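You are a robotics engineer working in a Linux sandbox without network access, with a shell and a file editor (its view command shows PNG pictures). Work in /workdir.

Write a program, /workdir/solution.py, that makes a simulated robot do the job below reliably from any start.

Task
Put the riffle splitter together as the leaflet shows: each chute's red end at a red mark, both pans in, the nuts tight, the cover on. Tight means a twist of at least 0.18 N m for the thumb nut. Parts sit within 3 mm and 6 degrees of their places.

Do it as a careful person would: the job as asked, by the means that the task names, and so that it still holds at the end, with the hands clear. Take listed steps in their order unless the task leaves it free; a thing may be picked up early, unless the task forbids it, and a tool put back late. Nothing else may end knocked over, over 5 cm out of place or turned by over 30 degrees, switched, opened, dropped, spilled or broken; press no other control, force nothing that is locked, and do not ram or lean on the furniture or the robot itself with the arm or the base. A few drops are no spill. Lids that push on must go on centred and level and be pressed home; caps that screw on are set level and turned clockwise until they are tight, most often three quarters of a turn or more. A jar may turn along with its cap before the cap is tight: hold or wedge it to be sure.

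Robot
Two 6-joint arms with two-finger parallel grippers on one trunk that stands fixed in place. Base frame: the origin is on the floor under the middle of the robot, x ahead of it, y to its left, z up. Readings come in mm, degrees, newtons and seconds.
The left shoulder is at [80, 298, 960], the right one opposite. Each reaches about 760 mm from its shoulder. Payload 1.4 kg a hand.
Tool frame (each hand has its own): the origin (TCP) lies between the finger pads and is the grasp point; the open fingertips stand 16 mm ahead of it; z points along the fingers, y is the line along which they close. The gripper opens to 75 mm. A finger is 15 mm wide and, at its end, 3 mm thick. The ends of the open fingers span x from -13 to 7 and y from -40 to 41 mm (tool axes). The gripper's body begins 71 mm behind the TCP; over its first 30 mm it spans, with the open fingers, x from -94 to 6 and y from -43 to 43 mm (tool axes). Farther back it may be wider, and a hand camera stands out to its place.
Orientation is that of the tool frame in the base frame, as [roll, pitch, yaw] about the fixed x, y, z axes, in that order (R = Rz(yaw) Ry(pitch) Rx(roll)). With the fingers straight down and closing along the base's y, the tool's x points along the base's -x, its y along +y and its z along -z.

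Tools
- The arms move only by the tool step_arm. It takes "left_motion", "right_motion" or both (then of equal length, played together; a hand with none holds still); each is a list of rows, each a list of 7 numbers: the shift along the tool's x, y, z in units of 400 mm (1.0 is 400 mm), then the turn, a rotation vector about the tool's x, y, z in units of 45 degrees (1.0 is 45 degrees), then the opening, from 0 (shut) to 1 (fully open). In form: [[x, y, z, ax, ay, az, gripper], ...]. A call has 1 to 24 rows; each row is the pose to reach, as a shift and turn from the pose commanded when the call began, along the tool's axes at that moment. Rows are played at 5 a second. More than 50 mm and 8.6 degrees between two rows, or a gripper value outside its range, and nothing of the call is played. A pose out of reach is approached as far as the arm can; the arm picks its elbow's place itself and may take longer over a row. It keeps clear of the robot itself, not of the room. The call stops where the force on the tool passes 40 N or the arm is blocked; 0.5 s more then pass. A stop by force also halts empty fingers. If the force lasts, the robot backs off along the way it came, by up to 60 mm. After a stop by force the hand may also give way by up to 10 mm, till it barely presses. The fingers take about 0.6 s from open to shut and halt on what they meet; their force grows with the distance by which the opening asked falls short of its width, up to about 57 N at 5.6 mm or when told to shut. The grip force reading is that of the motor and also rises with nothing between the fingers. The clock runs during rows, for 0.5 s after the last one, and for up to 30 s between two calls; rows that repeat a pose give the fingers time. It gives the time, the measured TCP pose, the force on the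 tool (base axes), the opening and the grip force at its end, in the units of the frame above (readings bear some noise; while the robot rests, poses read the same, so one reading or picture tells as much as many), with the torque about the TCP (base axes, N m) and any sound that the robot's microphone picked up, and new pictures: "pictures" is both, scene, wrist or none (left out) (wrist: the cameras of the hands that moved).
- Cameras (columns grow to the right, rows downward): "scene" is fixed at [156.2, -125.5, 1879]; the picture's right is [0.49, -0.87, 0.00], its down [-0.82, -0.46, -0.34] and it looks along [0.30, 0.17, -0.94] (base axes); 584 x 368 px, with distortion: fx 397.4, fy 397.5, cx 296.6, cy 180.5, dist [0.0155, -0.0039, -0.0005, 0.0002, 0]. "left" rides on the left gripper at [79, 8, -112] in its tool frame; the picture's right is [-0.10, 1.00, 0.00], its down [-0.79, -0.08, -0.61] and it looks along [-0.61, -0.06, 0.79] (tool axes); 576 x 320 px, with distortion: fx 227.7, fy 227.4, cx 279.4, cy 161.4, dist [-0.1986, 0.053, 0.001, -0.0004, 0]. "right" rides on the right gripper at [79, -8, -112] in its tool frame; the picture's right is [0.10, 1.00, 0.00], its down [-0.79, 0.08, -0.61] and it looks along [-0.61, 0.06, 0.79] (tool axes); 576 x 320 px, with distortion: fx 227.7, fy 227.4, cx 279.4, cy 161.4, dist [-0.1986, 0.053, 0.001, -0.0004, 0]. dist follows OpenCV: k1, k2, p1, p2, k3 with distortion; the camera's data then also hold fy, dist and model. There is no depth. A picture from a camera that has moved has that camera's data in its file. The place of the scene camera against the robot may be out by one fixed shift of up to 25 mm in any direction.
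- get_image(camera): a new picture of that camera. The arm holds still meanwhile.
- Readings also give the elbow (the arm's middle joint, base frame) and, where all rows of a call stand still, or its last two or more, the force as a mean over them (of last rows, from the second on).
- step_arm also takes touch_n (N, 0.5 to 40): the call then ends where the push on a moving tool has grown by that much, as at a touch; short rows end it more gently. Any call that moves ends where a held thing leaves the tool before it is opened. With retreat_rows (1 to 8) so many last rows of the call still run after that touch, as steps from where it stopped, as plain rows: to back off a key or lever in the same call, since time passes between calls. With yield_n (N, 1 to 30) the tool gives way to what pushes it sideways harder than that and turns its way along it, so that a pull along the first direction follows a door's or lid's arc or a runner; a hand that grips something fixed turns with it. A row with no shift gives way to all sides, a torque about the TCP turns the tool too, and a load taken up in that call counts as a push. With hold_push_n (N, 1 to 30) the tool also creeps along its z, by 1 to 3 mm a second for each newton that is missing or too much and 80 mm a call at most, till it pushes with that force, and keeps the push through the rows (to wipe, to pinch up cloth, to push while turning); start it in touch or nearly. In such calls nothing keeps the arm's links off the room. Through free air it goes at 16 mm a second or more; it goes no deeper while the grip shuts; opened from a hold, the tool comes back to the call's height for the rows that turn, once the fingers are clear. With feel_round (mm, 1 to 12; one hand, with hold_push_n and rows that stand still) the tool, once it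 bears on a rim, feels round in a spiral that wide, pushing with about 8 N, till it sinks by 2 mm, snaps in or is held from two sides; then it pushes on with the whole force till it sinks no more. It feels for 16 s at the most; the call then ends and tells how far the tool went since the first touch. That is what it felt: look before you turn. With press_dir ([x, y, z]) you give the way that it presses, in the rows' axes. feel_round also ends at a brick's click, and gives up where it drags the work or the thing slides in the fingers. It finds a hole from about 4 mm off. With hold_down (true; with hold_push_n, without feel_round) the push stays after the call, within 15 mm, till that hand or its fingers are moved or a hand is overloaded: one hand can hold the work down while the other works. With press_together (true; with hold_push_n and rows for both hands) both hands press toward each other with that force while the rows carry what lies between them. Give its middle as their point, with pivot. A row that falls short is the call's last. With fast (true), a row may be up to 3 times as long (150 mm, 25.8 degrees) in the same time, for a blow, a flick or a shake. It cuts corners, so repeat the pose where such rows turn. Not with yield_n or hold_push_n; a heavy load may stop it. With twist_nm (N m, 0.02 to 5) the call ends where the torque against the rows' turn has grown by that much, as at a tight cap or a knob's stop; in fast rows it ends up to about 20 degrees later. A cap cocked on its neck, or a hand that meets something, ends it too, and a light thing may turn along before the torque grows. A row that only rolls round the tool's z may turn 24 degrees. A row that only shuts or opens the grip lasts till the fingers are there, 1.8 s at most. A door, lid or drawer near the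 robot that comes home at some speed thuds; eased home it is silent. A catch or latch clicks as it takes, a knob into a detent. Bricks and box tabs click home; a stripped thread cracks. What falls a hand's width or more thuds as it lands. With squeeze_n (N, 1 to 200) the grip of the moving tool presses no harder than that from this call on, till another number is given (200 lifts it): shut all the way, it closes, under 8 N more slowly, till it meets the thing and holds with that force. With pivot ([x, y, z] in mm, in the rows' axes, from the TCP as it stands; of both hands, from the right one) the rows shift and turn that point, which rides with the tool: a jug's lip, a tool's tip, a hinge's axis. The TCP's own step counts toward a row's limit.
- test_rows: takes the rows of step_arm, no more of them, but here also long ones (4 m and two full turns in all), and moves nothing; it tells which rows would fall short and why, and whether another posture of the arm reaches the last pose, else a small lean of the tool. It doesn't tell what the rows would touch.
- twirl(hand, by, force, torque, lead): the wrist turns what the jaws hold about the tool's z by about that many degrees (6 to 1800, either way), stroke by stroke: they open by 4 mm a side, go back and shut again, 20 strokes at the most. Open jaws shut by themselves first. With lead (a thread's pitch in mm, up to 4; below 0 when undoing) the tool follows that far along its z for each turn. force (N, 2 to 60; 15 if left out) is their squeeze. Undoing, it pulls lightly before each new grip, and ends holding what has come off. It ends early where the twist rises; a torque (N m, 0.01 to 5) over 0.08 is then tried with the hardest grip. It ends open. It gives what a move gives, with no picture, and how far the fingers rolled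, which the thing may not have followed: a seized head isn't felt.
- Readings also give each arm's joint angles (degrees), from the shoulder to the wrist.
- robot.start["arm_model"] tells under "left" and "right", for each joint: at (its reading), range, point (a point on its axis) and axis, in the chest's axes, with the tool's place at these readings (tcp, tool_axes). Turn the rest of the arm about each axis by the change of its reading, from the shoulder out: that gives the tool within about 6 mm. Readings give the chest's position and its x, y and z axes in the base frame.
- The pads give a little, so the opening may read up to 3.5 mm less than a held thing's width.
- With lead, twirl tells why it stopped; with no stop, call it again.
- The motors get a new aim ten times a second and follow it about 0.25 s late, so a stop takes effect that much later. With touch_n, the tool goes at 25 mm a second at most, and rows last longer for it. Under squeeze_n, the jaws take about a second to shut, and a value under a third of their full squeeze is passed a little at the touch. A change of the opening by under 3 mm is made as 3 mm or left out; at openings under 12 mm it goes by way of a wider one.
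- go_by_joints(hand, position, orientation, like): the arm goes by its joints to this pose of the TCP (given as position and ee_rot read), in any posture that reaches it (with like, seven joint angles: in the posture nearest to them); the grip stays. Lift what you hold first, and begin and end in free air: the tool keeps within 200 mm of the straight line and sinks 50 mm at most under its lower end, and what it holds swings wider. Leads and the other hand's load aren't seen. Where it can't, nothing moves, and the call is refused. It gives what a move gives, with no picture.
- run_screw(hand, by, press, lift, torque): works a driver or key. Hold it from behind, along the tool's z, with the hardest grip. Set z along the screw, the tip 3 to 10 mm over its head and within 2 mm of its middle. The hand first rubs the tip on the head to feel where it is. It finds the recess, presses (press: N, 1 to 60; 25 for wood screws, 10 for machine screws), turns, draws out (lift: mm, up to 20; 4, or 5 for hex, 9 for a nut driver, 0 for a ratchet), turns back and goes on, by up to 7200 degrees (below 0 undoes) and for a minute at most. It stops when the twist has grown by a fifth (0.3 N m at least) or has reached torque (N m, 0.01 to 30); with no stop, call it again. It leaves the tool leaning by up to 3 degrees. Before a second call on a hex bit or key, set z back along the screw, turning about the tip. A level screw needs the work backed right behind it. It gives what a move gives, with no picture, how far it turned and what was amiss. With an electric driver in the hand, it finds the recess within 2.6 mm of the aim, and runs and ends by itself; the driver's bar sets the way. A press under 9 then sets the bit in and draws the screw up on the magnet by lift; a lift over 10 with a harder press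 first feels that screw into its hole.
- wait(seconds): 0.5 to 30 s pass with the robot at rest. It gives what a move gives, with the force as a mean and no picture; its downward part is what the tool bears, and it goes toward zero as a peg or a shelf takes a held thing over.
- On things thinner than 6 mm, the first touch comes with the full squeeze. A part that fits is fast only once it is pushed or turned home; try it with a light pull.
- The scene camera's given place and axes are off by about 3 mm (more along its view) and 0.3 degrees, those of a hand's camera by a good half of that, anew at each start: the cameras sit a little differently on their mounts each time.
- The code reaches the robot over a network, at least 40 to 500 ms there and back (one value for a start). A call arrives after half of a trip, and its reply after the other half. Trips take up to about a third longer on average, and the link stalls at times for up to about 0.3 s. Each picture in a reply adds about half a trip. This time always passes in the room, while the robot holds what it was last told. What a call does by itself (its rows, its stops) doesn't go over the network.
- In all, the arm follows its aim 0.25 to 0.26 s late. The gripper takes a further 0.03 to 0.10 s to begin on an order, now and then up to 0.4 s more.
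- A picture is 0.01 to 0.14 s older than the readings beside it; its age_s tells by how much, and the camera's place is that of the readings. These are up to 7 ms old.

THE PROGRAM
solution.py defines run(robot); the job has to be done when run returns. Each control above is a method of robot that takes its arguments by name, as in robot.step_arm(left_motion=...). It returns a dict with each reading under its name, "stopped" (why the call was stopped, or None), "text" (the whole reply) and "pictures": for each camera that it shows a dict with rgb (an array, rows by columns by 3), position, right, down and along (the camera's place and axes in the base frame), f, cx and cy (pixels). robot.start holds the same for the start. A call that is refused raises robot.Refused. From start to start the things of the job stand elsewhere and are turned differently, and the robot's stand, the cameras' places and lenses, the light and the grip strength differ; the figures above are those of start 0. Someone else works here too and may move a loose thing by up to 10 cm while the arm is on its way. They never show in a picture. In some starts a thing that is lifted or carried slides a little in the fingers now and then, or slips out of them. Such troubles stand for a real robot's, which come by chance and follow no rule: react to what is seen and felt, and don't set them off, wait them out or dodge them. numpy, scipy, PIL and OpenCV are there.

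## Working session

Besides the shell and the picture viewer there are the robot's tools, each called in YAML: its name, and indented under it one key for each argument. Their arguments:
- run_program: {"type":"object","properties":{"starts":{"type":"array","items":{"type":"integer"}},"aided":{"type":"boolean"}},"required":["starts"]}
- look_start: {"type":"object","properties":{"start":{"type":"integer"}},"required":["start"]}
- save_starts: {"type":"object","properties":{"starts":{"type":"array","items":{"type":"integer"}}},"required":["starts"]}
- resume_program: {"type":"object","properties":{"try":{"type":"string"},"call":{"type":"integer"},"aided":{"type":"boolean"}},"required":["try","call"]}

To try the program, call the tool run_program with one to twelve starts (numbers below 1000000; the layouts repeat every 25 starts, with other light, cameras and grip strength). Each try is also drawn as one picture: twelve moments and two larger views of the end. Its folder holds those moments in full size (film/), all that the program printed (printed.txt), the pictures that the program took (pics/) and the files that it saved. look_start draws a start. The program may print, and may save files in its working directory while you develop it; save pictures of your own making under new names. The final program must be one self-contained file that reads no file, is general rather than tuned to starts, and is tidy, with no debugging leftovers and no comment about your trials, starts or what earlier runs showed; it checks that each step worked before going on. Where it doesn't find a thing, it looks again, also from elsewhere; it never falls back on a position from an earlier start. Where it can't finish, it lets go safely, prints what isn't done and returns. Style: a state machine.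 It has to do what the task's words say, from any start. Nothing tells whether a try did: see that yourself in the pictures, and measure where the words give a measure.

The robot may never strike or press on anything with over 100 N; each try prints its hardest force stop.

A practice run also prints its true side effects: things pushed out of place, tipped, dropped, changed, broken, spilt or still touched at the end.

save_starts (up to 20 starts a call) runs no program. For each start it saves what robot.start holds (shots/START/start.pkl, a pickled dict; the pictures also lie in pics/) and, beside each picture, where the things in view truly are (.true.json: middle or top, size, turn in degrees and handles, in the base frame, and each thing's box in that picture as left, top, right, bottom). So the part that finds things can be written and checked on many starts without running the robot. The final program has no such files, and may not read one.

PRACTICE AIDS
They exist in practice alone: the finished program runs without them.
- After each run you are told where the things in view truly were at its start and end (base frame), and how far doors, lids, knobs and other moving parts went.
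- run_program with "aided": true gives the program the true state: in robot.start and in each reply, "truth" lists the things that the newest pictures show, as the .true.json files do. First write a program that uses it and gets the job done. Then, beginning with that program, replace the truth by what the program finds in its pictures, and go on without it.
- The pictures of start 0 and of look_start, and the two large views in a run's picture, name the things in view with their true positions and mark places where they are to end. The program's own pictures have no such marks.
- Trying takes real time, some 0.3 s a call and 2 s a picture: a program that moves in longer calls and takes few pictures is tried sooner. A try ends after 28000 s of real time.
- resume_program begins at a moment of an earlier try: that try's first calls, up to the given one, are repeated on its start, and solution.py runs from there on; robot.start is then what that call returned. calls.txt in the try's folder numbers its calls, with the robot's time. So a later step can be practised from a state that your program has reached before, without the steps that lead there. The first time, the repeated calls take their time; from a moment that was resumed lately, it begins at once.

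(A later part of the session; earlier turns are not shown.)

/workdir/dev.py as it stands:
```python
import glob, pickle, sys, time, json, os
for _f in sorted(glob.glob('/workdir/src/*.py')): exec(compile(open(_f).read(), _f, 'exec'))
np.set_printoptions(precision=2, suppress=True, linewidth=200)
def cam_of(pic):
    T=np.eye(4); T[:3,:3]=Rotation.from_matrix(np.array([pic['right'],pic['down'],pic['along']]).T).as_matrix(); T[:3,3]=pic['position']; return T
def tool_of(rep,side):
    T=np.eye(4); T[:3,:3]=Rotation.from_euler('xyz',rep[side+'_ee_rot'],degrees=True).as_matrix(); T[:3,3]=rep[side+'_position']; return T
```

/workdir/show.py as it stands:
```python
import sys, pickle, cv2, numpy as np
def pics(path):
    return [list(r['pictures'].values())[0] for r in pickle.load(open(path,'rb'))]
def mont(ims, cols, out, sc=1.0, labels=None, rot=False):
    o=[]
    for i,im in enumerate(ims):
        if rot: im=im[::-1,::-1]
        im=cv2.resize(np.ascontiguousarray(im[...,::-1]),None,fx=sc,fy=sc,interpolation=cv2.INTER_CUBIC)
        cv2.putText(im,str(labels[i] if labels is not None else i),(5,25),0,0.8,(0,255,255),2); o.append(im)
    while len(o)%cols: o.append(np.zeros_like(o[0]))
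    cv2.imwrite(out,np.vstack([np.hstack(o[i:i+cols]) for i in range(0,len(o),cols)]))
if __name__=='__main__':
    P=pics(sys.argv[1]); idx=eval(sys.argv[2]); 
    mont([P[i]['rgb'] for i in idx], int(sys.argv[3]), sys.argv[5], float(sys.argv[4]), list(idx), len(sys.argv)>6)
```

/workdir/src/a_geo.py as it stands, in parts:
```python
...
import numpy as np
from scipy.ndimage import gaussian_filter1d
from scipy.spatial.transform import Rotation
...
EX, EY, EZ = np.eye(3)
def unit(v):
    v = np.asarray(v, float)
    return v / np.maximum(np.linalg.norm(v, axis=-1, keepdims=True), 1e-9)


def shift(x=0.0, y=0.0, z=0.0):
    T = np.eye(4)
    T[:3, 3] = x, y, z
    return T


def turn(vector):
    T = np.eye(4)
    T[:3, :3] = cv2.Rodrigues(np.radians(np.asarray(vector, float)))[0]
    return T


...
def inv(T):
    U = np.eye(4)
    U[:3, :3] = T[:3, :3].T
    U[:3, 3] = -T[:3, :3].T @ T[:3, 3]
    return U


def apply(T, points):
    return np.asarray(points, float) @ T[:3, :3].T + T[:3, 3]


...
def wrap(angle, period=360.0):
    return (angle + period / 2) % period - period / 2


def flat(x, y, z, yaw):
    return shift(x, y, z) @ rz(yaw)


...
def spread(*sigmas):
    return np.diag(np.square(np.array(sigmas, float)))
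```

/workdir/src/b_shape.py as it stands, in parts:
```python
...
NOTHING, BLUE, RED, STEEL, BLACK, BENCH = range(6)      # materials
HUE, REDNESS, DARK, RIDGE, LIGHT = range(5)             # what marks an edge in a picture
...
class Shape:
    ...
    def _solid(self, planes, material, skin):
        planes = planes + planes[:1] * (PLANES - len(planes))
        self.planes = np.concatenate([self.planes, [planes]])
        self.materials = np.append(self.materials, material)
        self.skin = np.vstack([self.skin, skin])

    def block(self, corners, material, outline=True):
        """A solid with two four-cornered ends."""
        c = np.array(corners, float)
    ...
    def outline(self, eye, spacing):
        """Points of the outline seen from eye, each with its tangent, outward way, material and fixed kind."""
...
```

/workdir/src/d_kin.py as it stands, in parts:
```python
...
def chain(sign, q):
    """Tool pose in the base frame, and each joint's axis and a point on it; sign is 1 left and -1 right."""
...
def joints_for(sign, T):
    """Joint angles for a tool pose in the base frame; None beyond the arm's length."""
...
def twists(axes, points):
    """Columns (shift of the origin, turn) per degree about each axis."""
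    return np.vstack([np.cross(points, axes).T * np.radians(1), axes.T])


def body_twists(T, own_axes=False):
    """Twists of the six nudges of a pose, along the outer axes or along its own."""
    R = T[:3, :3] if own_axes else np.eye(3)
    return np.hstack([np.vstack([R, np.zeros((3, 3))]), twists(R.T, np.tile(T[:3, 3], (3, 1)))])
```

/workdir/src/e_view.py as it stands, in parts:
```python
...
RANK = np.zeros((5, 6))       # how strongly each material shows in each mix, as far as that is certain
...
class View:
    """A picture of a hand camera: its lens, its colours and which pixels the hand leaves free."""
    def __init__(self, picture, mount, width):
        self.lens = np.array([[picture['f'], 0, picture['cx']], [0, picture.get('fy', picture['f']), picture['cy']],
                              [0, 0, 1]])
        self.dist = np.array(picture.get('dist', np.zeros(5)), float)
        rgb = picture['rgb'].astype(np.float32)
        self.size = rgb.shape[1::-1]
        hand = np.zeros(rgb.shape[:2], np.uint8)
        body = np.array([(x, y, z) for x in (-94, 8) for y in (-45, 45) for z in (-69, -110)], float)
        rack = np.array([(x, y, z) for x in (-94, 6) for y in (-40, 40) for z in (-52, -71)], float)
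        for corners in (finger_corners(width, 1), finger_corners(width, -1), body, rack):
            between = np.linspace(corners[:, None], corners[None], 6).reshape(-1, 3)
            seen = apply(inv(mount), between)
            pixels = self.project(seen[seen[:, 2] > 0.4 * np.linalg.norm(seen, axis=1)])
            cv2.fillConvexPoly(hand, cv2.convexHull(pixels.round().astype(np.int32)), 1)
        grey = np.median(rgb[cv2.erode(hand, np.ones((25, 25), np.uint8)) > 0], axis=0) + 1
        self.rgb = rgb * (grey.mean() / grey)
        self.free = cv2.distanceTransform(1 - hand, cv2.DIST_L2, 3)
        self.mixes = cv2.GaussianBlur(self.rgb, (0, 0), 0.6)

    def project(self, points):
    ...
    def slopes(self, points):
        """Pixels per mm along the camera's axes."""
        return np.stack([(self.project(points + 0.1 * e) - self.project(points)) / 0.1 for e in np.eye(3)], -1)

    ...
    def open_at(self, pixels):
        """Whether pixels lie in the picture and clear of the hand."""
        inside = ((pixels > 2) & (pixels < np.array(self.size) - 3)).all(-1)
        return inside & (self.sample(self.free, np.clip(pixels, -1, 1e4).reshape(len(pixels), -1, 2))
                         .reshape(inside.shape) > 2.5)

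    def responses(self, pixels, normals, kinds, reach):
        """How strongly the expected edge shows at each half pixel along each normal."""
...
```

View /workdir/tmp/a.png

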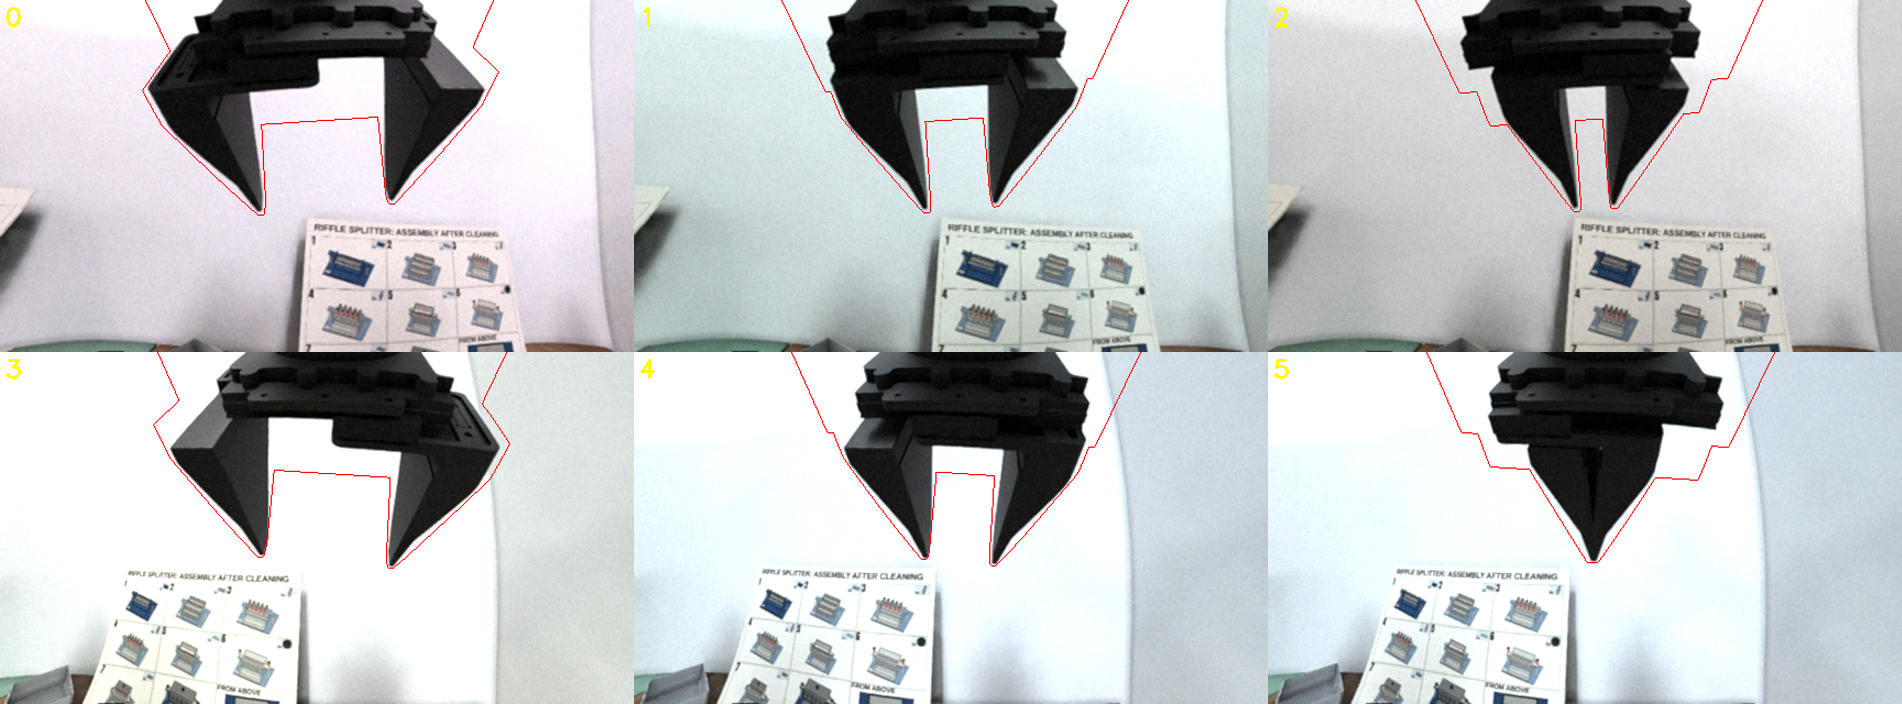

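```bash
cd /workdir; python3 - <<'E'
s=open('src/e_view.py').read()
s=s.replace("""        grey = np.median(rgb[cv2.erode(hand, np.ones((25, 25), np.uint8)) > 0], axis=0) + 1
        self.rgb = rgb * (grey.mean() / grey)
""","""        self.rgb = rgb
""")
open('src/e_view.py','w').write(s)
E
cat > src/f_belief.py <<'E'
# ---------------------------------------------------------------- what is known, and how well
# One Kalman filter holds the bench's height, each arm's hidden errors and the pose of each part.
# Its coordinates are those of the base frame, but with z = 0 on the bench top.

OFFSETS, DRIFT, MOUNT = slice(0, 6), slice(6, 12), slice(12, 18)
DRIFT_SIGMA = np.array([.5, .7, .7, .7, .7, .7])


class Limb:
    """The hidden errors of one arm and its camera."""

    def __init__(self, belief, sign, mount):
        self.belief, self.sign, self.given_mount = belief, sign, mount
        self.errors = np.zeros(18)
        self.index = belief.grow(spread(*[2.5] * 6, *DRIFT_SIGMA, 1.2, 1.2, 1.2, .3, .3, .3))
        self.q = np.zeros(6)

    def read(self, q):
        keep = np.exp(-np.linalg.norm(q - self.q) / 60)
        self.q = q
        self.errors[DRIFT] *= keep
        self.belief.loosen(self.index[DRIFT], spread(*DRIFT_SIGMA) * (1 - keep ** 2), keep)

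    def true_joints(self, q):
        return q + self.errors[OFFSETS] + self.errors[DRIFT]

    def mount(self):
        return self.given_mount @ shift(*self.errors[MOUNT][:3]) @ turn(self.errors[MOUNT][3:])

    def placed(self):
        T, axes, points = chain(self.sign, self.true_joints(self.q))
        rates = np.zeros((6, len(self.belief.cov)))
        rates[2, 0] = -1
        rates[:, self.index[OFFSETS]] = rates[:, self.index[DRIFT]] = twists(axes, points - self.belief.height * EZ)
        return shift(z=-self.belief.height) @ T, rates

    def camera(self):
        T, rates = self.placed()
        T = T @ self.mount()
        rates[:, self.index[MOUNT]] = body_twists(T, True)
        return T, rates


class Part:
    """A part with its pose on its holder: the bench (None), a limb or another part."""

    def __init__(self, belief, kind, pose, cov):
        self.belief, self.kind, self.shape = belief, kind, SHAPES[kind]
        self.holder, self.pose = None, pose
        self.index = belief.grow(cov)
        self.match = self.shown = 0.0

    def placed(self):
        T, rates = self.holder.placed() if self.holder else (np.eye(4), np.zeros((6, len(self.belief.cov))))
        T = T @ self.pose
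        rates[:, self.index] = body_twists(T, True)
        return T, rates

    def where(self):
        return self.placed()[0]

    def put(self, holder, pose, cov):
        self.holder, self.pose = holder, pose
        self.belief.loosen(self.index, cov, 0)


class Belief:
    def __init__(self, height):
        self.height, self.cov = height, spread(20)
        self.limbs, self.parts = [], []

    def grow(self, cov):
        old = len(self.cov)
        self.cov = block_diag(self.cov, cov)
        return np.arange(old, len(self.cov))

    def loosen(self, index, cov, keep=1.0):
        self.cov[index] *= keep
        self.cov[:, index] *= keep
        self.cov[np.ix_(index, index)] += cov

    def add(self, kind, pose, cov):
        self.parts.append(Part(self, kind, pose, cov))
        return self.parts[-1]

    def save(self):
        return (self.height, [limb.errors.copy() for limb in self.limbs], [(part, part.pose) for part in self.parts],
                self.cov.copy())

    def restore(self, saved, change=None):
        change = np.zeros(len(self.cov)) if change is None else change
        self.height, self.cov = saved[0] + change[0], saved[3].copy()
        for limb, errors in zip(self.limbs, saved[1]):
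            limb.errors = errors + change[limb.index]
        for part, pose in saved[2]:
            part.pose = pose @ shift(*change[part.index[:3]]) @ turn(change[part.index[3:]])

    def edges(self, view, camera, part, pose=None):
        """The part's edge points that the camera sees: places on the part, normals in the picture and kinds."""
        local = inv(camera) @ (part.where() if pose is None else pose)
        eye = inv(local)[:3, 3]
        points, tangents, outs, materials, kinds = part.shape.outline(eye, np.clip(np.linalg.norm(eye) / 40, 3, 9))
        seen = apply(local, points)
        pixels = view.project(seen)
        along = view.project(seen + tangents @ local[:3, :3].T) - pixels
        normals = unit(along[:, ::-1] * [1, -1])
        normals *= np.where(np.sum((view.project(seen + outs @ local[:3, :3].T) - pixels) * normals, 1) < 0, -1, 1)[:, None]
        keep = (seen[:, 2] > 30) & view.open_at(pixels) & (np.linalg.norm(along, axis=1) * seen[:, 2] > 45)
        points, seen, pixels, normals, materials, kinds = (a[keep] for a in (points, seen, pixels, normals, materials, kinds))
        if not len(points):
            return points, normals, kinds
        rays = np.vstack([unit(seen), view.rays(pixels + 2.2 * normals), view.rays(pixels - 1.2 * normals)])
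        depth, material = self.cast(camera, rays, part, local)
        far = np.linalg.norm(seen, axis=1)
        depth, material = depth.reshape(3, -1), material.reshape(3, -1)
        outside = material[1]
        free = kinds < 0
        kinds = np.where(free, np.select([materials == RED, materials == BLACK], [REDNESS, DARK], HUE), kinds)
        rank = np.sign(RANK[HUE, materials] - RANK[HUE, outside])
        flip = free & (kinds == HUE) & (rank < 0)
        keep = (depth[0] > far - 3) & (depth[1] > far - 12) & ~(free & ((outside == materials) | (material[2] != materials)))
        keep &= ~(free & (kinds == HUE) & (RANK[HUE, outside] == 0))
        return points[keep], np.where(flip[:, None], -normals, normals)[keep], kinds[keep]

    def cast(self, camera, rays, own, own_local):
        """Depth and material along rays of the camera."""
        down = -rays @ camera[2, :3]
        depth = np.where(down > 0.05, camera[2, 3] / np.maximum(down, 0.05) + 2, np.inf)
        material = np.where(down > 0.05, BENCH, NOTHING)
        for part in {own, *self.parts}:
            local = own_local if part is own else inv(camera) @ part.where()
            middle = apply(local, part.shape.middle)
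            near = np.flatnonzero(np.linalg.norm(np.cross(rays, middle), axis=1) < part.shape.radius)
            if len(near):
                d, m = part.shape.cast(inv(local)[:3, 3], rays[near] @ local[:3, :3])
                front = d < depth[near]
                depth[near[front]], material[near[front]] = d[front], m[front]
        return depth, material

    def rows(self, view, limb, part, points, normals):
        """Where points of a part fall in the picture, and how their shifts along normals depend on the state."""
        camera, camera_rates = limb.camera()
        pose, rates = part.placed()
        world = apply(pose, points)
        seen = apply(inv(camera), world)
        pull = np.einsum('ni,nij->nj', normals, view.slopes(seen)) @ camera[:3, :3].T
        return view.project(seen), np.c_[pull, np.cross(world, pull) * np.radians(1)], rates - camera_rates

    def observe(self, view, limb, parts, rounds=5):
        """Fits the state to the edges of these parts in one picture."""
        saved, prior = self.save(), self.cov.copy()
        change, cov = np.zeros(len(prior)), prior
        for step in range(rounds):
            found = []
            for part in parts:
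                points, normals, kinds = self.edges(view, limb.camera()[0], part)
                part.shown, part.match = len(points), 0.0
                if len(points) < 4:
                    continue
                pixels, rows, rates = self.rows(view, limb, part, points, normals)
                wide, tight = (np.sqrt(np.sum(rows @ (rates @ c @ rates.T) * rows, 1).clip(0)) for c in (prior, cov))
                sigma = np.clip(np.maximum(np.minimum(wide, 14) * 0.5 ** step, 2 * tight.clip(0, 7)), 1.0, 14)
                offsets, response = view.responses(pixels, normals, kinds, np.ceil(2.5 * sigma.max()))
                offset, strength = best_peaks(offsets, response, sigma)
                weight = np.clip(strength / 0.25, 0, 1) ** 2 * (strength > 0.06)
                part.match = float(np.mean((strength > 0.08) & (np.abs(offset) < 1.5)))
                found.append((part, points, normals, pixels + offset[:, None] * normals, weight, sigma, kinds))
            for _ in range(3):
                info, drive = np.zeros_like(prior), np.zeros(len(prior))
                for part, points, normals, goals, weight, sigma, _ in found:
                    pixels, rows, rates = self.rows(view, limb, part, points, normals)
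                    miss = np.sum((goals - pixels) * normals, 1)
                    w = weight / (1 + (miss / (0.7 * sigma)) ** 2) ** 2 / (1.0 + (0.5 * sigma) ** 2)
                    info += rates.T @ (rows.T * w @ rows) @ rates
                    drive += rates.T @ (rows.T @ (w * miss))
                cov = np.linalg.solve(np.eye(len(prior)) + prior @ info, prior)
                change = cov @ (drive + info @ change)
                self.restore(saved, change)
        self.cov = (cov + cov.T) / 2
        return found


def best_peaks(offsets, response, sigma):
    """For each row the offset and height of the peak that is both strong and near."""
    left, middle, right = response[:, :-2], response[:, 1:-1], response[:, 2:]
    score = np.where((middle >= left) & (middle > right) & (middle > 0), np.sqrt(middle.clip(0, 0.6)), 0)
    at = (score * np.exp(-0.5 * (offsets[1:-1] / sigma[:, None]) ** 2)).argmax(1)
    a, b, c, s = (v[np.arange(len(at)), at] for v in (left, middle, right, score))
    return offsets[1:-1][at] + 0.25 * (a - c) / np.minimum(a - 2 * b + c, -1e-6) * (s > 0), b * (s > 0)


E
python3 - <<'E'
s=open('/workdir/src/a_geo.py').read()
s=s.replace("from scipy.ndimage","from scipy.linalg import block_diag\nfrom scipy.ndimage")
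open('/workdir/src/a_geo.py','w').write(s)
s=open('/workdir/src/b_shape.py').read()
s=s.replace("""        self.skin = np.vstack([self.skin, skin])
""","""        self.skin = np.vstack([self.skin, skin])
        self.middle = (self.skin.min(0) + self.skin.max(0)) / 2
        self.radius = np.linalg.norm(self.skin - self.middle, axis=1).max() + 1
""")
open('/workdir/src/b_shape.py','w').write(s)
E
cat >> dev.py <<'E'
SIGN=dict(left=1,right=-1)
def qof(r,side): return joints_for(SIGN[side],tool_of(r,side))
def new_belief(r0):
    B=Belief(740.)
    for side in SIGN:
        B.limbs.append(Limb(B,SIGN[side],inv(tool_of(r0,side))@cam_of(r0['pictures'][side])))
    return B
def draw(B,view,limb,found=None,sc=2,parts=None):
    im=cv2.resize((255*(view.rgb/255)**.75).clip(0,255).astype(np.uint8),None,fx=sc,fy=sc,interpolation=cv2.INTER_CUBIC)
    cam=limb.camera()[0]
    def dot(p,c,r=1.0): cv2.circle(im,tuple(np.round(((p+.5)*sc-.5)*16).astype(int)),int(16*r),c,-1,cv2.LINE_AA,4)
    if found is None:
        for part in parts or B.parts:
            pts,n,k=B.edges(view,cam,part)
            for p in view.project(apply(inv(cam)@part.where(),pts)): dot(p,(0,255,0))
    for part,pts,n,goals,w,sig,k in found or []:
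        px=view.project(apply(inv(cam)@part.where(),pts)); m=np.sum((goals-px)*n,1)
        for p,g,ww,mm in zip(px,goals,w,m):
            dot(p,(0,255,0) if ww>0 and abs(mm)<1 else (255,255,0) if ww>0 else (255,0,255))
    return im
KIND={'splitter frame':'frame','chute':'chute','catch pan':'pan','hopper':'hopper','dust cover':'cover','thumb nut':'nut'}
def truth_parts(start):
    out={}
    for f in glob.glob(f'/workdir/shots/{start%25}/pics/*.true.json'):
        for t in json.load(open(f))['things']:
            if t['name'] in KIND: out[(KIND[t['name']],*t['centre'][:2])]=t['yaw']
    return [(k,flat(x,y,0,(yaw+90 if k=='chute' else wrap(yaw+90,180)))) for (k,x,y),yaw in out.items()]
E
cat > t2.py <<'E'
exec(open('dev.py').read())
from show import mont
L=pickle.load(open('runs/005_start0/log.pkl','rb')); r0=pickle.load(open('shots/0/start.pkl','rb'))
B=new_belief(r0)
for k,T in truth_parts(0): B.add(k,T,spread(1,1,0,0,0,1))
B.limbs[0].errors[OFFSETS]=0
o=[]
for i in [18,17,11,13,9,15,20,24,28]:
    r=L[i]; side=list(r['pictures'])[0]; limb=B.limbs[side=='right']
    limb.read(qof(r,side)); v=View(r['pictures'][side],limb.mount(),r[side+'_width'])
    t=time.time()
    f=B.observe(v,limb,B.parts[:1] if i==18 else B.parts,7)
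    print(i,round(time.time()-t,2),B.height,limb.errors,[(p.kind[:2],p.shown,round(p.match,2)) for p in B.parts if p.shown])
    o.append(draw(B,v,limb,f))
mont(o[:6],2,'tmp/a.png',.85,None,True)
E
python3 t2.py
```

```text
18 0.15 734.1763063881863 [-1.97  1.41  0.03  0.22 -2.67  1.88 -0.08  0.11  0.    0.02 -0.21  0.15 -0.07  0.11  0.05  0.03 -0.01 -0.03] [('fr', 163, 0.83)]
17 0.78 730.3852819137519 [-1.6   1.04  1.39 -1.05 -2.2   2.33  0.16 -0.07  0.12 -0.06  0.09  0.3  -0.04  0.03 -0.05 -0.   -0.01 -0.04] [('fr', 81, 0.78), ('ch', 51, 0.63), ('ch', 41, 0.78), ('ch', 17, 0.47), ('ch', 1, 0.0), ('ch', 29, 0.72), ('ch', 22, 0.77), ('ch', 19, 0.79), ('ch', 4, 1.0), ('pa', 77, 0.66), ('pa', 106, 0.21), ('ho', 103, 0.56), ('co', 55, 0.84)]
11 0.73 733.2965398360892 [-1.52  0.79  1.19 -0.57 -2.29  2.36  0.16 -0.12  0.15  0.1  -0.08  0.21 -0.    0.02 -0.13 -0.02 -0.01 -0.05] [('fr', 271, 0.68), ('ch', 34, 0.62), ('ch', 27, 0.52), ('ch', 6, 0.5), ('ch', 1, 0.0), ('pa', 88, 0.5), ('pa', 125, 0.34), ('ho', 89, 0.45), ('co', 57, 0.84), ('nu', 16, 0.38)]
13 0.52 732.0202326655452 [-1.46  0.87  1.42 -0.78 -2.26  2.31  0.26  0.02  0.16  0.09  0.01  0.07 -0.11 -0.07 -0.   -0.   -0.01 -0.03] [('fr', 254, 0.65), ('ch', 13, 0.31), ('pa', 26, 0.31), ('pa', 88, 0.23), ('ho', 106, 0.54), ('co', 64, 0.86)]
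9 0.59 732.3604067930162 [-1.46  0.81  1.38 -0.68 -2.37  2.31  0.23 -0.08  0.13  0.13 -0.22  0.05 -0.19  0.03  0.04 -0.   -0.02 -0.02] [('fr', 250, 0.71), ('ch', 15, 0.53), ('ch', 5, 0.2), ('pa', 60, 0.52), ('pa', 126, 0.32), ('ho', 37, 0.73), ('co', 69, 0.9), ('nu', 16, 0.31)]
15 0.47 732.7138213257781 [-1.47  0.88  1.28 -0.66 -2.39  2.33  0.14  0.12  0.07 -0.04 -0.23  0.04 -0.19  0.02  0.1   0.01 -0.01 -0.02] [('fr', 214, 0.44), ('pa', 16, 0.25), ('pa', 85, 0.25), ('co', 43, 0.98), ('nu', 15, 0.33)]
20 0.67 732.8774904037475 [-1.56  0.76  1.28 -0.9  -2.45  2.33 -0.17 -0.07 -0.19 -0.42 -0.16  0.02 -0.18  0.07  0.19  0.01  0.01 -0.01] [('fr', 136, 0.67), ('ch', 60, 0.7), ('ch', 72, 0.75), ('ch', 41, 0.85), ('ch', 54, 0.69), ('ch', 39, 0.95), ('ch', 20, 0.4), ('ch', 10, 0.1), ('ch', 10, 0.8), ('ch', 17, 0.82), ('ch', 32, 0.56), ('ho', 3, 0.0), ('co', 21, 0.9)]
24 0.75 733.1713245248263 [-1.62  0.73  1.33 -0.93 -2.37  2.29 -0.37  0.1  -0.15 -0.46  0.17 -0.16 -0.17  0.2   0.32  0.01  0.   -0.01] [('fr', 113, 0.63), ('ch', 58, 0.83), ('ch', 23, 0.83), ('ch', 36, 0.89), ('ch', 34, 0.68), ('ch', 30, 0.8), ('ch', 9, 0.67), ('ch', 24, 0.96), ('ch', 26, 0.5), ('pa', 21, 0.86), ('pa', 16, 0.56), ('ho', 35, 0.49), ('co', 47, 0.64)]
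28 0.55 733.2470947555648 [-1.54  0.59  1.32 -0.89 -2.47  2.48 -0.01 -0.25 -0.28  0.04 -0.43  0.39 -0.03  0.53  0.51  0.01 -0.02 -0.05] [('fr', 55, 0.51), ('ch', 59, 0.46), ('ch', 60, 0.45), ('ch', 24, 0.71), ('ch', 65, 0.48), ('ch', 34, 0.68), ('pa', 163, 0.63), ('pa', 18, 0.06)]
```

View /workdir/tmp/a.png

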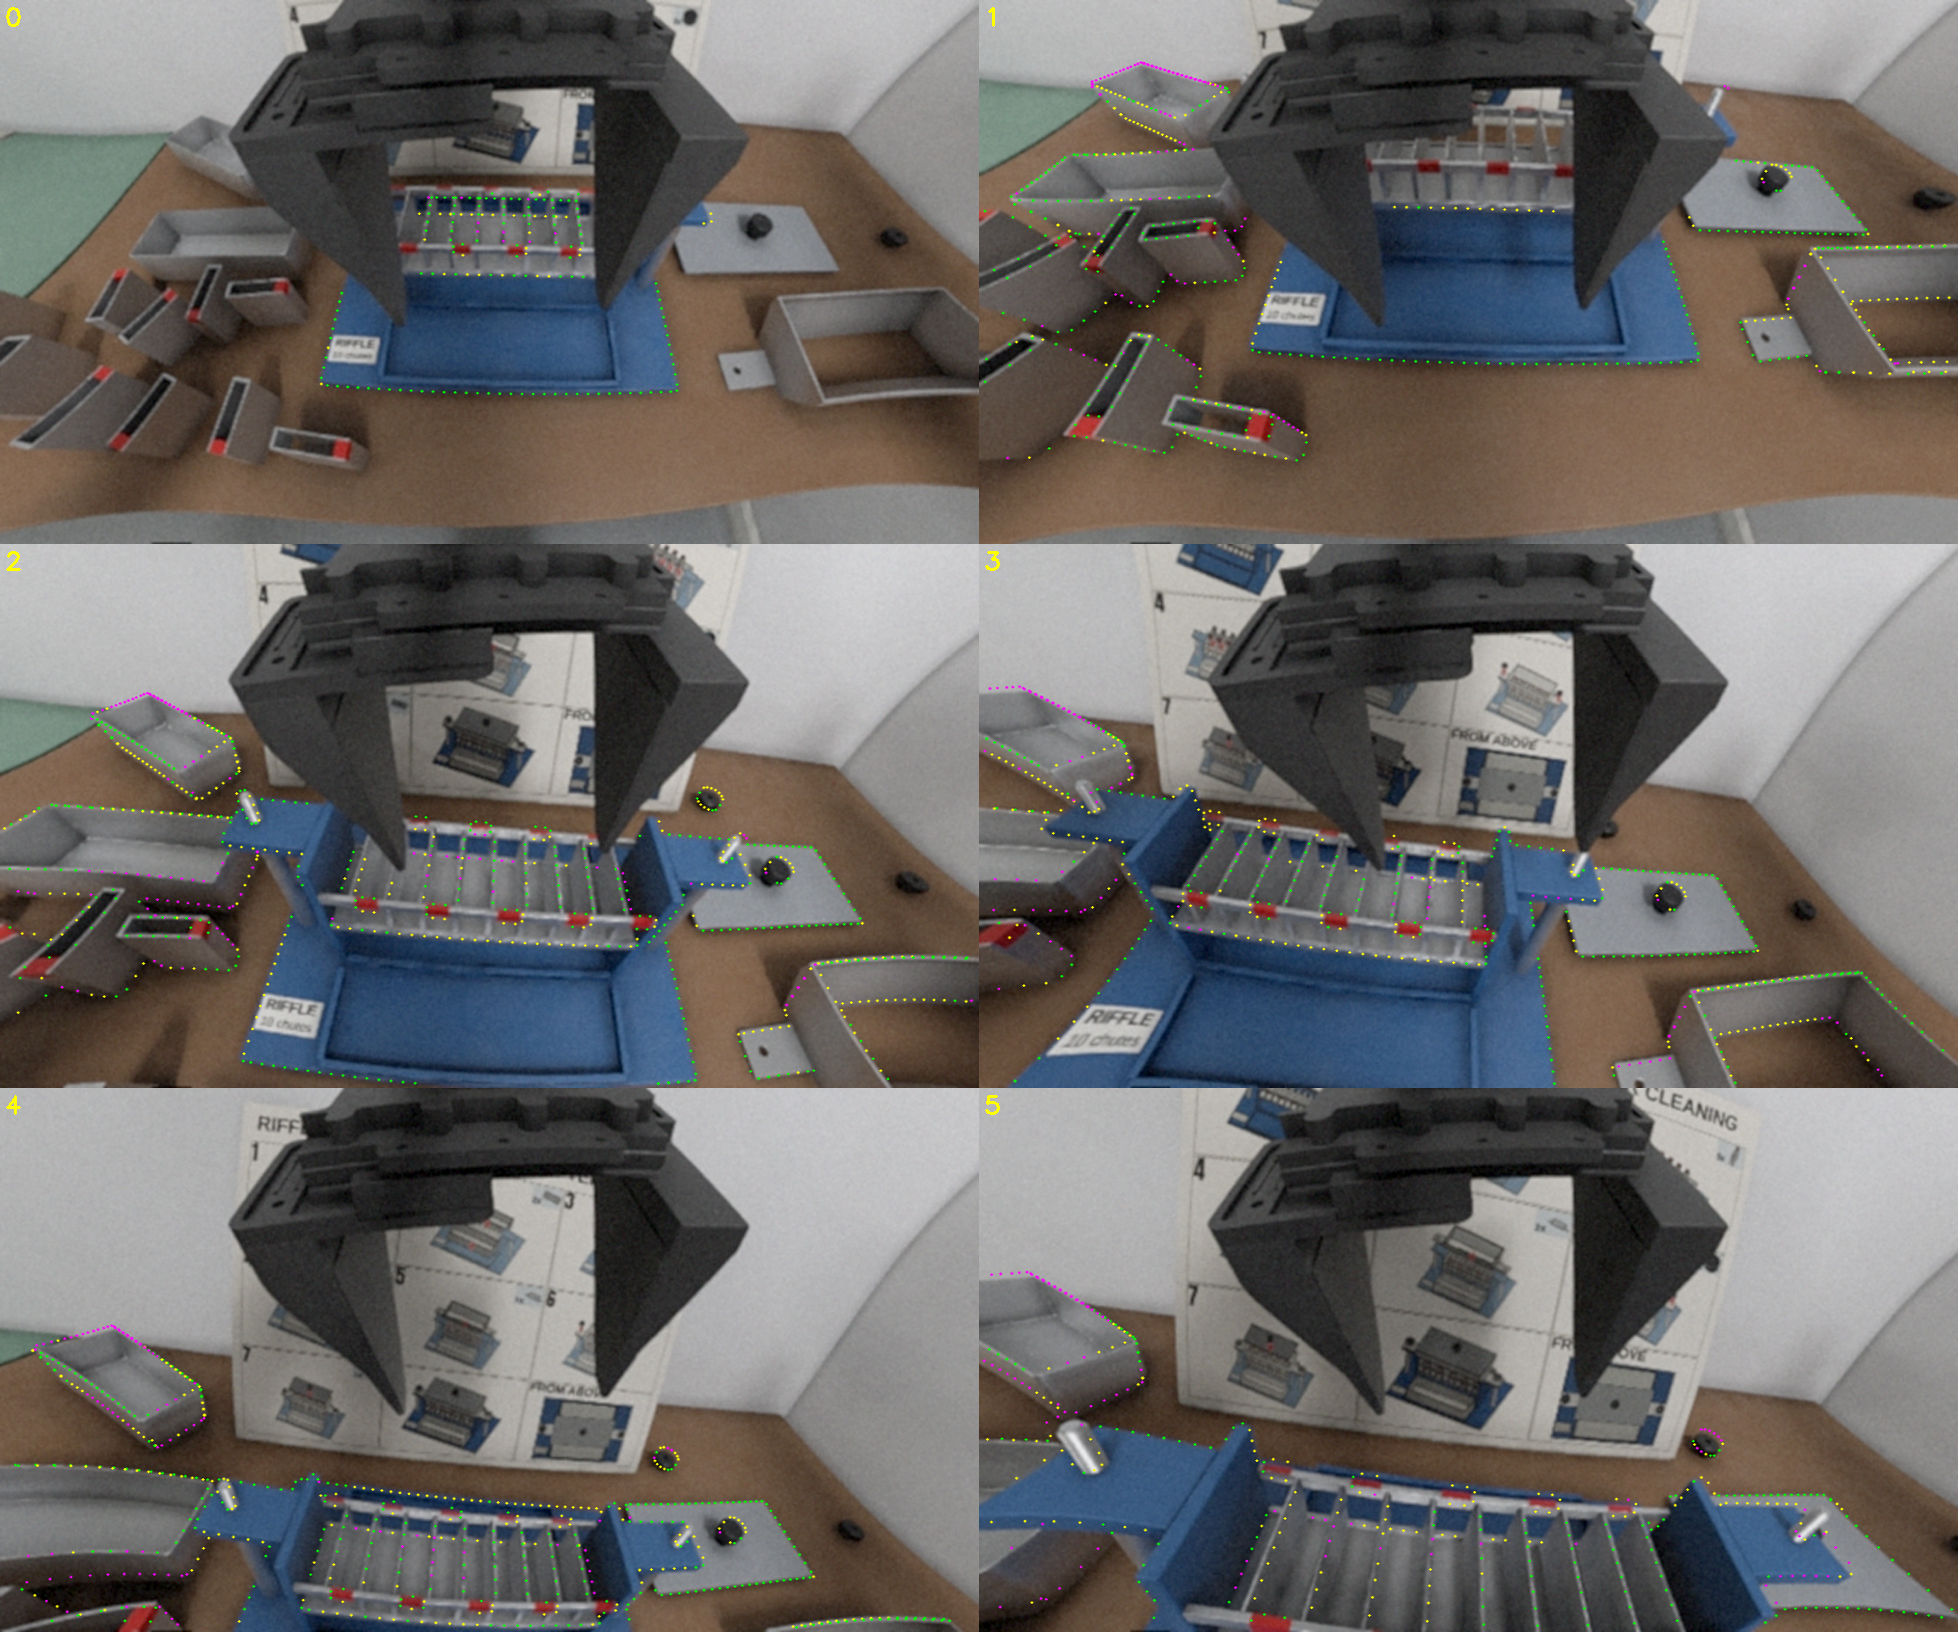

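```bash
cd /workdir; cat > bundle.py <<'E'
exec(open('dev.py').read())
from show import mont
from scipy.spatial import cKDTree
class Free:
    """camera with a free pose"""
    def __init__(s,B,T,index): s.B,s.T,s.index=B,T,index
    def camera(s):
        r=np.zeros((6,len(s.B.cov))); r[:,s.index]=body_twists(s.T,True); return s.T,r
PREFIX=dict(frame=('base','wall','shelf','stud','pitch','div','floor','rail','mark','bay','post'),chute=('chute','red'),pan=('pan',),hopper=('hop','ear','hole'),cover=('cov','knob'),nut=('nut',))
def bundle(scenes,free,iters=6,sig0=2.0,fixed_parts=False):
    """scenes: list of (B, [(view,T)])"""
    for it in range(iters):
        for k in BUILD: SHAPES[k]=BUILD[k](D)
        pert={}
        for n in free:
            k=[k for k in PREFIX if n.startswith(PREFIX[k])][0]; d=dict(D); d[n]+=.01; pert[n]=(k,BUILD[k](d))
        nd=len(free)+5; Hs=np.eye(nd)/25; bs=np.zeros(nd); back=[]; allm=[]; cnt=np.zeros(nd)
        for B,shots in scenes:
            for p in B.parts: p.shape=SHAPES[p.kind]
            npart=3*len(B.parts); N=npart+6*len(shots); A=np.zeros((N+nd,N+nd)); b=np.zeros(N+nd)
            A[np.arange(npart),np.arange(npart)]=1e-2; A[:3,:3]+=np.eye(3)*1e4
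            A[np.arange(npart,N),np.arange(npart,N)]=1e-3
            for si,(v,T) in enumerate(shots):
                cam=Free(B,T,B.limbs[0].index[:6])
                for pi,p in enumerate(B.parts):
                    pts,nr,kinds=B.edges(v,T,p)
                    if len(pts)<4: continue
                    px,rows,rates=B.rows(v,cam,p,pts,nr)
                    sg=np.full(len(pts),max(1.0,sig0*0.7**it))
                    off,st=best_peaks(*v.responses(px,nr,kinds,np.ceil(2.5*sg.max())),sg)
                    off=off-BIAS[kinds]
                    w=np.clip(st/.25,0,1)**2*(st>.06)/(1+(off/(.7*sg))**2)**2
                    J=np.zeros((len(pts),N+nd)); R=rows@rates
                    J[:,3*pi:3*pi+3]=R[:,p.index[[0,1,5]]]; J[:,npart+6*si:npart+6*si+6]=R[:,cam.index]
                    eye=(inv(p.where())@T)[:3,3]; sp=np.clip(np.linalg.norm(eye)/40,3,9)
                    P0=p.shape.outline(eye,sp)[0]; idx=cKDTree(P0).query(pts)[1]
                    for j,n in enumerate(free):
                        if pert[n][0]==p.kind:
                            P1=pert[n][1].outline(eye,sp)[0]
                            if len(P1)==len(P0): J[:,N+j]=np.sum((P1[idx]-P0[idx])/.01*R[:,p.index[:3]],1)
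                    if it>2:
                        for k in (HUE,REDNESS,DARK): J[:,N+len(free)+k]=(kinds==k)*FITBIAS
                    A+=J.T*w@J; b+=J.T@(w*off); allm.append(off[st>.1])
            Ai=np.linalg.inv(A[:N,:N]); Hs+=A[N:,N:]-A[N:,:N]@Ai@A[:N,N:]; bs+=b[N:]-A[N:,:N]@Ai@b[:N]; back.append((Ai,A[:N,N:],b[:N]))
        dd=np.linalg.solve(Hs,bs)*1.3
        for j,n in enumerate(free): D[n]+=float(np.clip(dd[j],-2,2))
        BIAS[:]+=dd[len(free):]
        for (B,shots),(Ai,C,b) in zip(scenes,back):
            x=Ai@(b*1.3-C@dd)
            for pi,p in enumerate(B.parts): p.pose=p.pose@flat(x[3*pi],x[3*pi+1],0,x[3*pi+2])
            x=x[3*len(B.parts):].reshape(-1,6)
            for si in range(len(shots)): shots[si][1]=shots[si][1]@shift(*x[si,:3])@turn(x[si,3:])
        m=np.concatenate(allm); print(it,len(m),'mad',round(1.48*np.median(abs(m)),3),'inl',round(np.mean(abs(m)<1),3),BIAS)
    sd=np.sqrt(np.diag(np.linalg.inv(Hs)))*.5
    print(', '.join(f'{n}={D[n]:.2f}({sd[j]:.2f})' for j,n in enumerate(free)))
    for k in BUILD: SHAPES[k]=BUILD[k](D)
    for B,_ in scenes:
        for p in B.parts: p.shape=SHAPES[p.kind]
BIAS=np.zeros(5); FITBIAS=1
def track(log,start,r0=None,verbose=False):
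    r0=r0 or pickle.load(open(f'shots/{start}/start.pkl','rb')); B=new_belief(r0); shots=[]
    tp=truth_parts(start); tp.sort(key=lambda a:a[0]!='frame')
    for k,T in tp: B.add(k,T,spread(.6,.6,0,0,0,.6))
    seen=set(); meta=[]
    for r in log:
        for side in r['pictures']:
            limb=B.limbs[side=='right']; limb.read(qof(r,side)); v=View(r['pictures'][side],limb.mount(),r[side+'_width'])
            if side not in seen: B.observe(v,limb,B.parts[:1],8); seen.add(side)
            B.observe(v,limb,B.parts,5)
            tot=sum(p.shown for p in B.parts); good=sum(p.shown*p.match for p in B.parts)
            if verbose: print(side,tot,round(good/max(tot,1),2),round(B.height,1),limb.errors[:12])
            shots.append([v,limb.camera()[0]]); meta.append((side,r,tot,good))
    return B,shots,meta
E
cat > t3.py <<'E'
exec(open('bundle.py').read())
L=pickle.load(open('runs/005_start0/log.pkl','rb'))
order=[18,17,16,14,13,12,11,10,9,15]+list(range(19,31))+[39,40,41]+list(range(31,39))
B,shots,meta=track([L[i] for i in order],0,verbose=True)
free=[k for k in D if k not in ('base_x','base_y','hole','nut_lo')]
bundle([(B,shots)],free,14,3)
pickle.dump((D,[T for v,T in shots],[p.pose for p in B.parts]),open('tmp/ba.pkl','wb'))
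o=[draw(B,v,Free(B,T,np.arange(6)),sc=3) for v,T in shots]
for i,im in zip(order,o): cv2.imwrite(f'tmp/o{i}.png',im[::-1,::-1,::-1])
E
time python3 t3.py
```

```text
left 818 0.65 734.3 [-1.75  1.27  0.07  0.22 -2.36  2.22 -0.07  0.1   0.01  0.02 -0.19  0.17]
left 606 0.63 729.0 [-1.54  0.95  1.74 -1.31 -2.15  2.37  0.11 -0.02  0.15 -0.21  0.05  0.23]
left 708 0.67 729.8 [-1.55  0.93  1.7  -1.23 -2.15  2.42  0.08  0.01  0.18 -0.19 -0.    0.24]
left 588 0.51 731.1 [-1.6   0.98  1.37 -0.88 -2.28  2.34 -0.04 -0.04  0.16 -0.06 -0.21  0.03]
left 552 0.57 730.2 [-1.5   1.03  1.53 -0.98 -2.27  2.31  0.21  0.06  0.15  0.08 -0.11 -0.05]
left 698 0.65 731.2 [-1.59  0.9   1.48 -1.03 -2.3   2.41 -0.03 -0.07  0.12 -0.31 -0.08  0.27]
left 715 0.58 732.0 [-1.52  0.83  1.46 -0.84 -2.32  2.4   0.14 -0.17  0.3  -0.02 -0.11  0.16]
left 834 0.64 732.7 [-1.55  0.76  1.39 -0.73 -2.3   2.41  0.02 -0.22  0.31 -0.03 -0.08  0.16]
left 579 0.61 733.1 [-1.47  0.74  1.38 -0.66 -2.37  2.36  0.23 -0.18  0.32  0.01 -0.26 -0.05]
left 373 0.46 733.3 [-1.48  0.81  1.31 -0.66 -2.39  2.36  0.14  0.06  0.22 -0.14 -0.28 -0.05]
left 614 0.75 733.4 [-1.56  0.73  1.34 -0.83 -2.44  2.44 -0.18 -0.06 -0.06 -0.39 -0.17  0.19]
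left 521 0.67 733.7 [-1.56  0.7   1.27 -0.83 -2.45  2.41 -0.12 -0.05 -0.2  -0.49 -0.14  0.01]
left 283 0.77 735.0 [-1.66  0.77  0.88 -0.56 -2.58  2.32 -0.1   0.38 -0.64 -0.21 -0.31 -0.29]
left 412 0.63 735.3 [-1.68  0.8   0.75 -0.54 -2.57  2.29  0.    0.41 -0.6  -0.29 -0.12 -0.23]
left 561 0.54 735.0 [-1.82  0.83  0.75 -0.67 -2.63  2.27 -0.49  0.04 -0.13 -0.28 -0.13  0.01]
left 473 0.72 734.9 [-1.83  0.82  0.81 -0.74 -2.58  2.24 -0.33 -0.02  0.07 -0.35  0.25 -0.19]
left 274 0.59 734.5 [-1.88  0.99  0.72 -0.74 -2.45  2.25 -0.43  0.49 -0.07  0.01  0.44  0.04]
left 460 0.74 734.4 [-1.85  0.98  0.73 -0.78 -2.46  2.23  0.05  0.03  0.   -0.17  0.01 -0.1 ]
left 462 0.59 734.6 [-1.8   0.89  0.71 -0.73 -2.5   2.35  0.24 -0.4  -0.22  0.1  -0.36  0.71]
left 482 0.53 734.6 [-1.79  0.87  0.71 -0.72 -2.5   2.35  0.23 -0.41 -0.3   0.19 -0.43  0.57]
left 181 0.56 734.7 [-1.73  0.86  0.72 -0.71 -2.53  2.37  0.63 -0.3  -0.19  0.16 -0.64  0.5 ]
left 728 0.72 734.4 [-1.76  0.88  0.73 -0.74 -2.57  2.37 -0.03 -0.09 -0.1  -0.03 -0.48  0.13]
right 456 0.27 734.8 [ 1.62 -0.06  0.87  0.42  1.94  2.4   0.06 -0.    0.07  0.03  0.15  0.19]
right 658 0.31 734.4 [ 1.39  0.08 -0.06  0.94  1.92  2.04 -0.17 -0.32 -0.16  0.13  0.17 -0.2 ]
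right 780 0.58 734.3 [ 0.48  0.2   0.41  0.42  0.61  0.87 -1.08  0.12  0.   -0.2  -1.34 -1.44]
right 605 0.64 734.5 [ 0.38  0.47  0.27  0.26 -0.13  0.56 -0.58  0.35 -0.04 -0.51 -1.59 -1.03]
right 463 0.58 734.4 [ 0.35  0.39  0.48 -0.02 -0.19  0.51 -0.45  0.31 -0.   -0.74 -1.27 -0.87]
right 545 0.64 734.5 [ 0.12  0.26  0.72 -0.22 -0.29  0.2  -0.92  0.18  0.08 -0.71 -1.15 -1.38]
right 350 0.7 734.6 [ 0.24  0.12  0.81 -0.18 -0.4   0.49 -0.13 -0.16  0.01 -0.23 -0.88  0.1 ]
right 279 0.62 734.3 [ 0.06  0.24  0.97 -0.25 -0.62  0.16 -0.51  0.41  0.1   0.01 -0.87 -0.89]
right 255 0.73 734.5 [ 0.08  0.13  1.04 -0.29 -0.59  0.13 -0.47  0.39 -0.2  -0.04 -0.67 -0.99]
right 106 0.75 734.7 [ 0.03  0.17  1.07 -0.18 -0.55  0.13 -0.51  0.38  0.15  0.41 -0.27 -0.71]
right 125 0.74 734.7 [ 0.    0.21  1.01 -0.2  -0.56  0.06 -0.48  0.37 -0.01  0.08 -0.22 -0.85]
0 12936 mad 0.911 inl 0.627 [0. 0. 0. 0. 0.]
1 12921 mad 0.61 inl 0.818 [0. 0. 0. 0. 0.]
2 12817 mad 0.456 inl 0.856 [0. 0. 0. 0. 0.]
3 12669 mad 0.409 inl 0.869 [ 0.19  0.26 -0.2   0.    0.  ]
4 12653 mad 0.388 inl 0.876 [ 0.27  0.34 -0.31  0.    0.  ]
5 12614 mad 0.378 inl 0.881 [ 0.3   0.39 -0.39  0.    0.  ]
6 12614 mad 0.372 inl 0.88 [ 0.33  0.41 -0.44  0.    0.  ]
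7 12577 mad 0.368 inl 0.882 [ 0.35  0.41 -0.46  0.    0.  ]
8 12571 mad 0.365 inl 0.882 [ 0.36  0.41 -0.46  0.    0.  ]
9 12570 mad 0.364 inl 0.881 [ 0.36  0.42 -0.46  0.    0.  ]
10 12579 mad 0.361 inl 0.881 [ 0.36  0.41 -0.51  0.    0.  ]
11 12567 mad 0.359 inl 0.881 [ 0.36  0.42 -0.54  0.    0.  ]
12 12570 mad 0.358 inl 0.88 [ 0.36  0.42 -0.56  0.    0.  ]
13 12572 mad 0.359 inl 0.88 [ 0.35  0.42 -0.58  0.    0.  ]
base_z=3.83(0.14), wall_x=29.21(0.06), wall_in=89.65(0.09), wall_out=94.76(0.09), wall_z=109.61(0.13), shelf_x=15.32(0.06), shelf_y=141.86(0.11), shelf_z=109.97(0.12), shelf_t=7.06(0.13), stud_y=128.68(0.09), stud_r=3.57(0.05), stud_z=127.16(0.20), pitch=18.09(0.01), div_x=27.00(2.50), div_z=88.53(0.12), floor_z=60.38(0.13), floor_x=31.04(0.06), rail_in=27.53(0.10), rail_out=29.86(0.08), rail_lo=83.60(0.18), rail_z=89.44(0.14), mark=5.04(0.07), chute_x=26.06(0.05), chute_y=8.24(0.05), chute_z=46.78(0.10), chute_rim=6.47(0.02), chute_end=24.75(0.07), red_in=18.36(0.10), red_y=5.02(0.08), red_z=39.52(0.19), pan_x=30.63(0.07), pan_y=87.90(0.10), pan_z=37.97(0.14), pan_bx=27.13(0.26), pan_by=84.78(0.42), pan_rim=1.36(0.08), hop_x=46.77(0.06), hop_y=94.97(0.10), hop_z=42.66(0.11), hop_bx=24.02(0.10), hop_by=91.11(0.22), hop_rim=1.51(0.06), ear_x=16.53(0.08), ear_y=142.97(0.15), ear_z=-1.46(0.20), cov_x=46.66(0.08), cov_y=95.51(0.11), cov_z=6.59(0.16), cov_t=5.41(0.22), knob_r=12.74(0.14), knob_lo=17.18(0.28), knob_z=28.65(0.22), nut_r=13.54(0.15), nut_z=12.70(0.34)
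real	1m58.658s
user	3m35.600s
sys	0m0.924s
```

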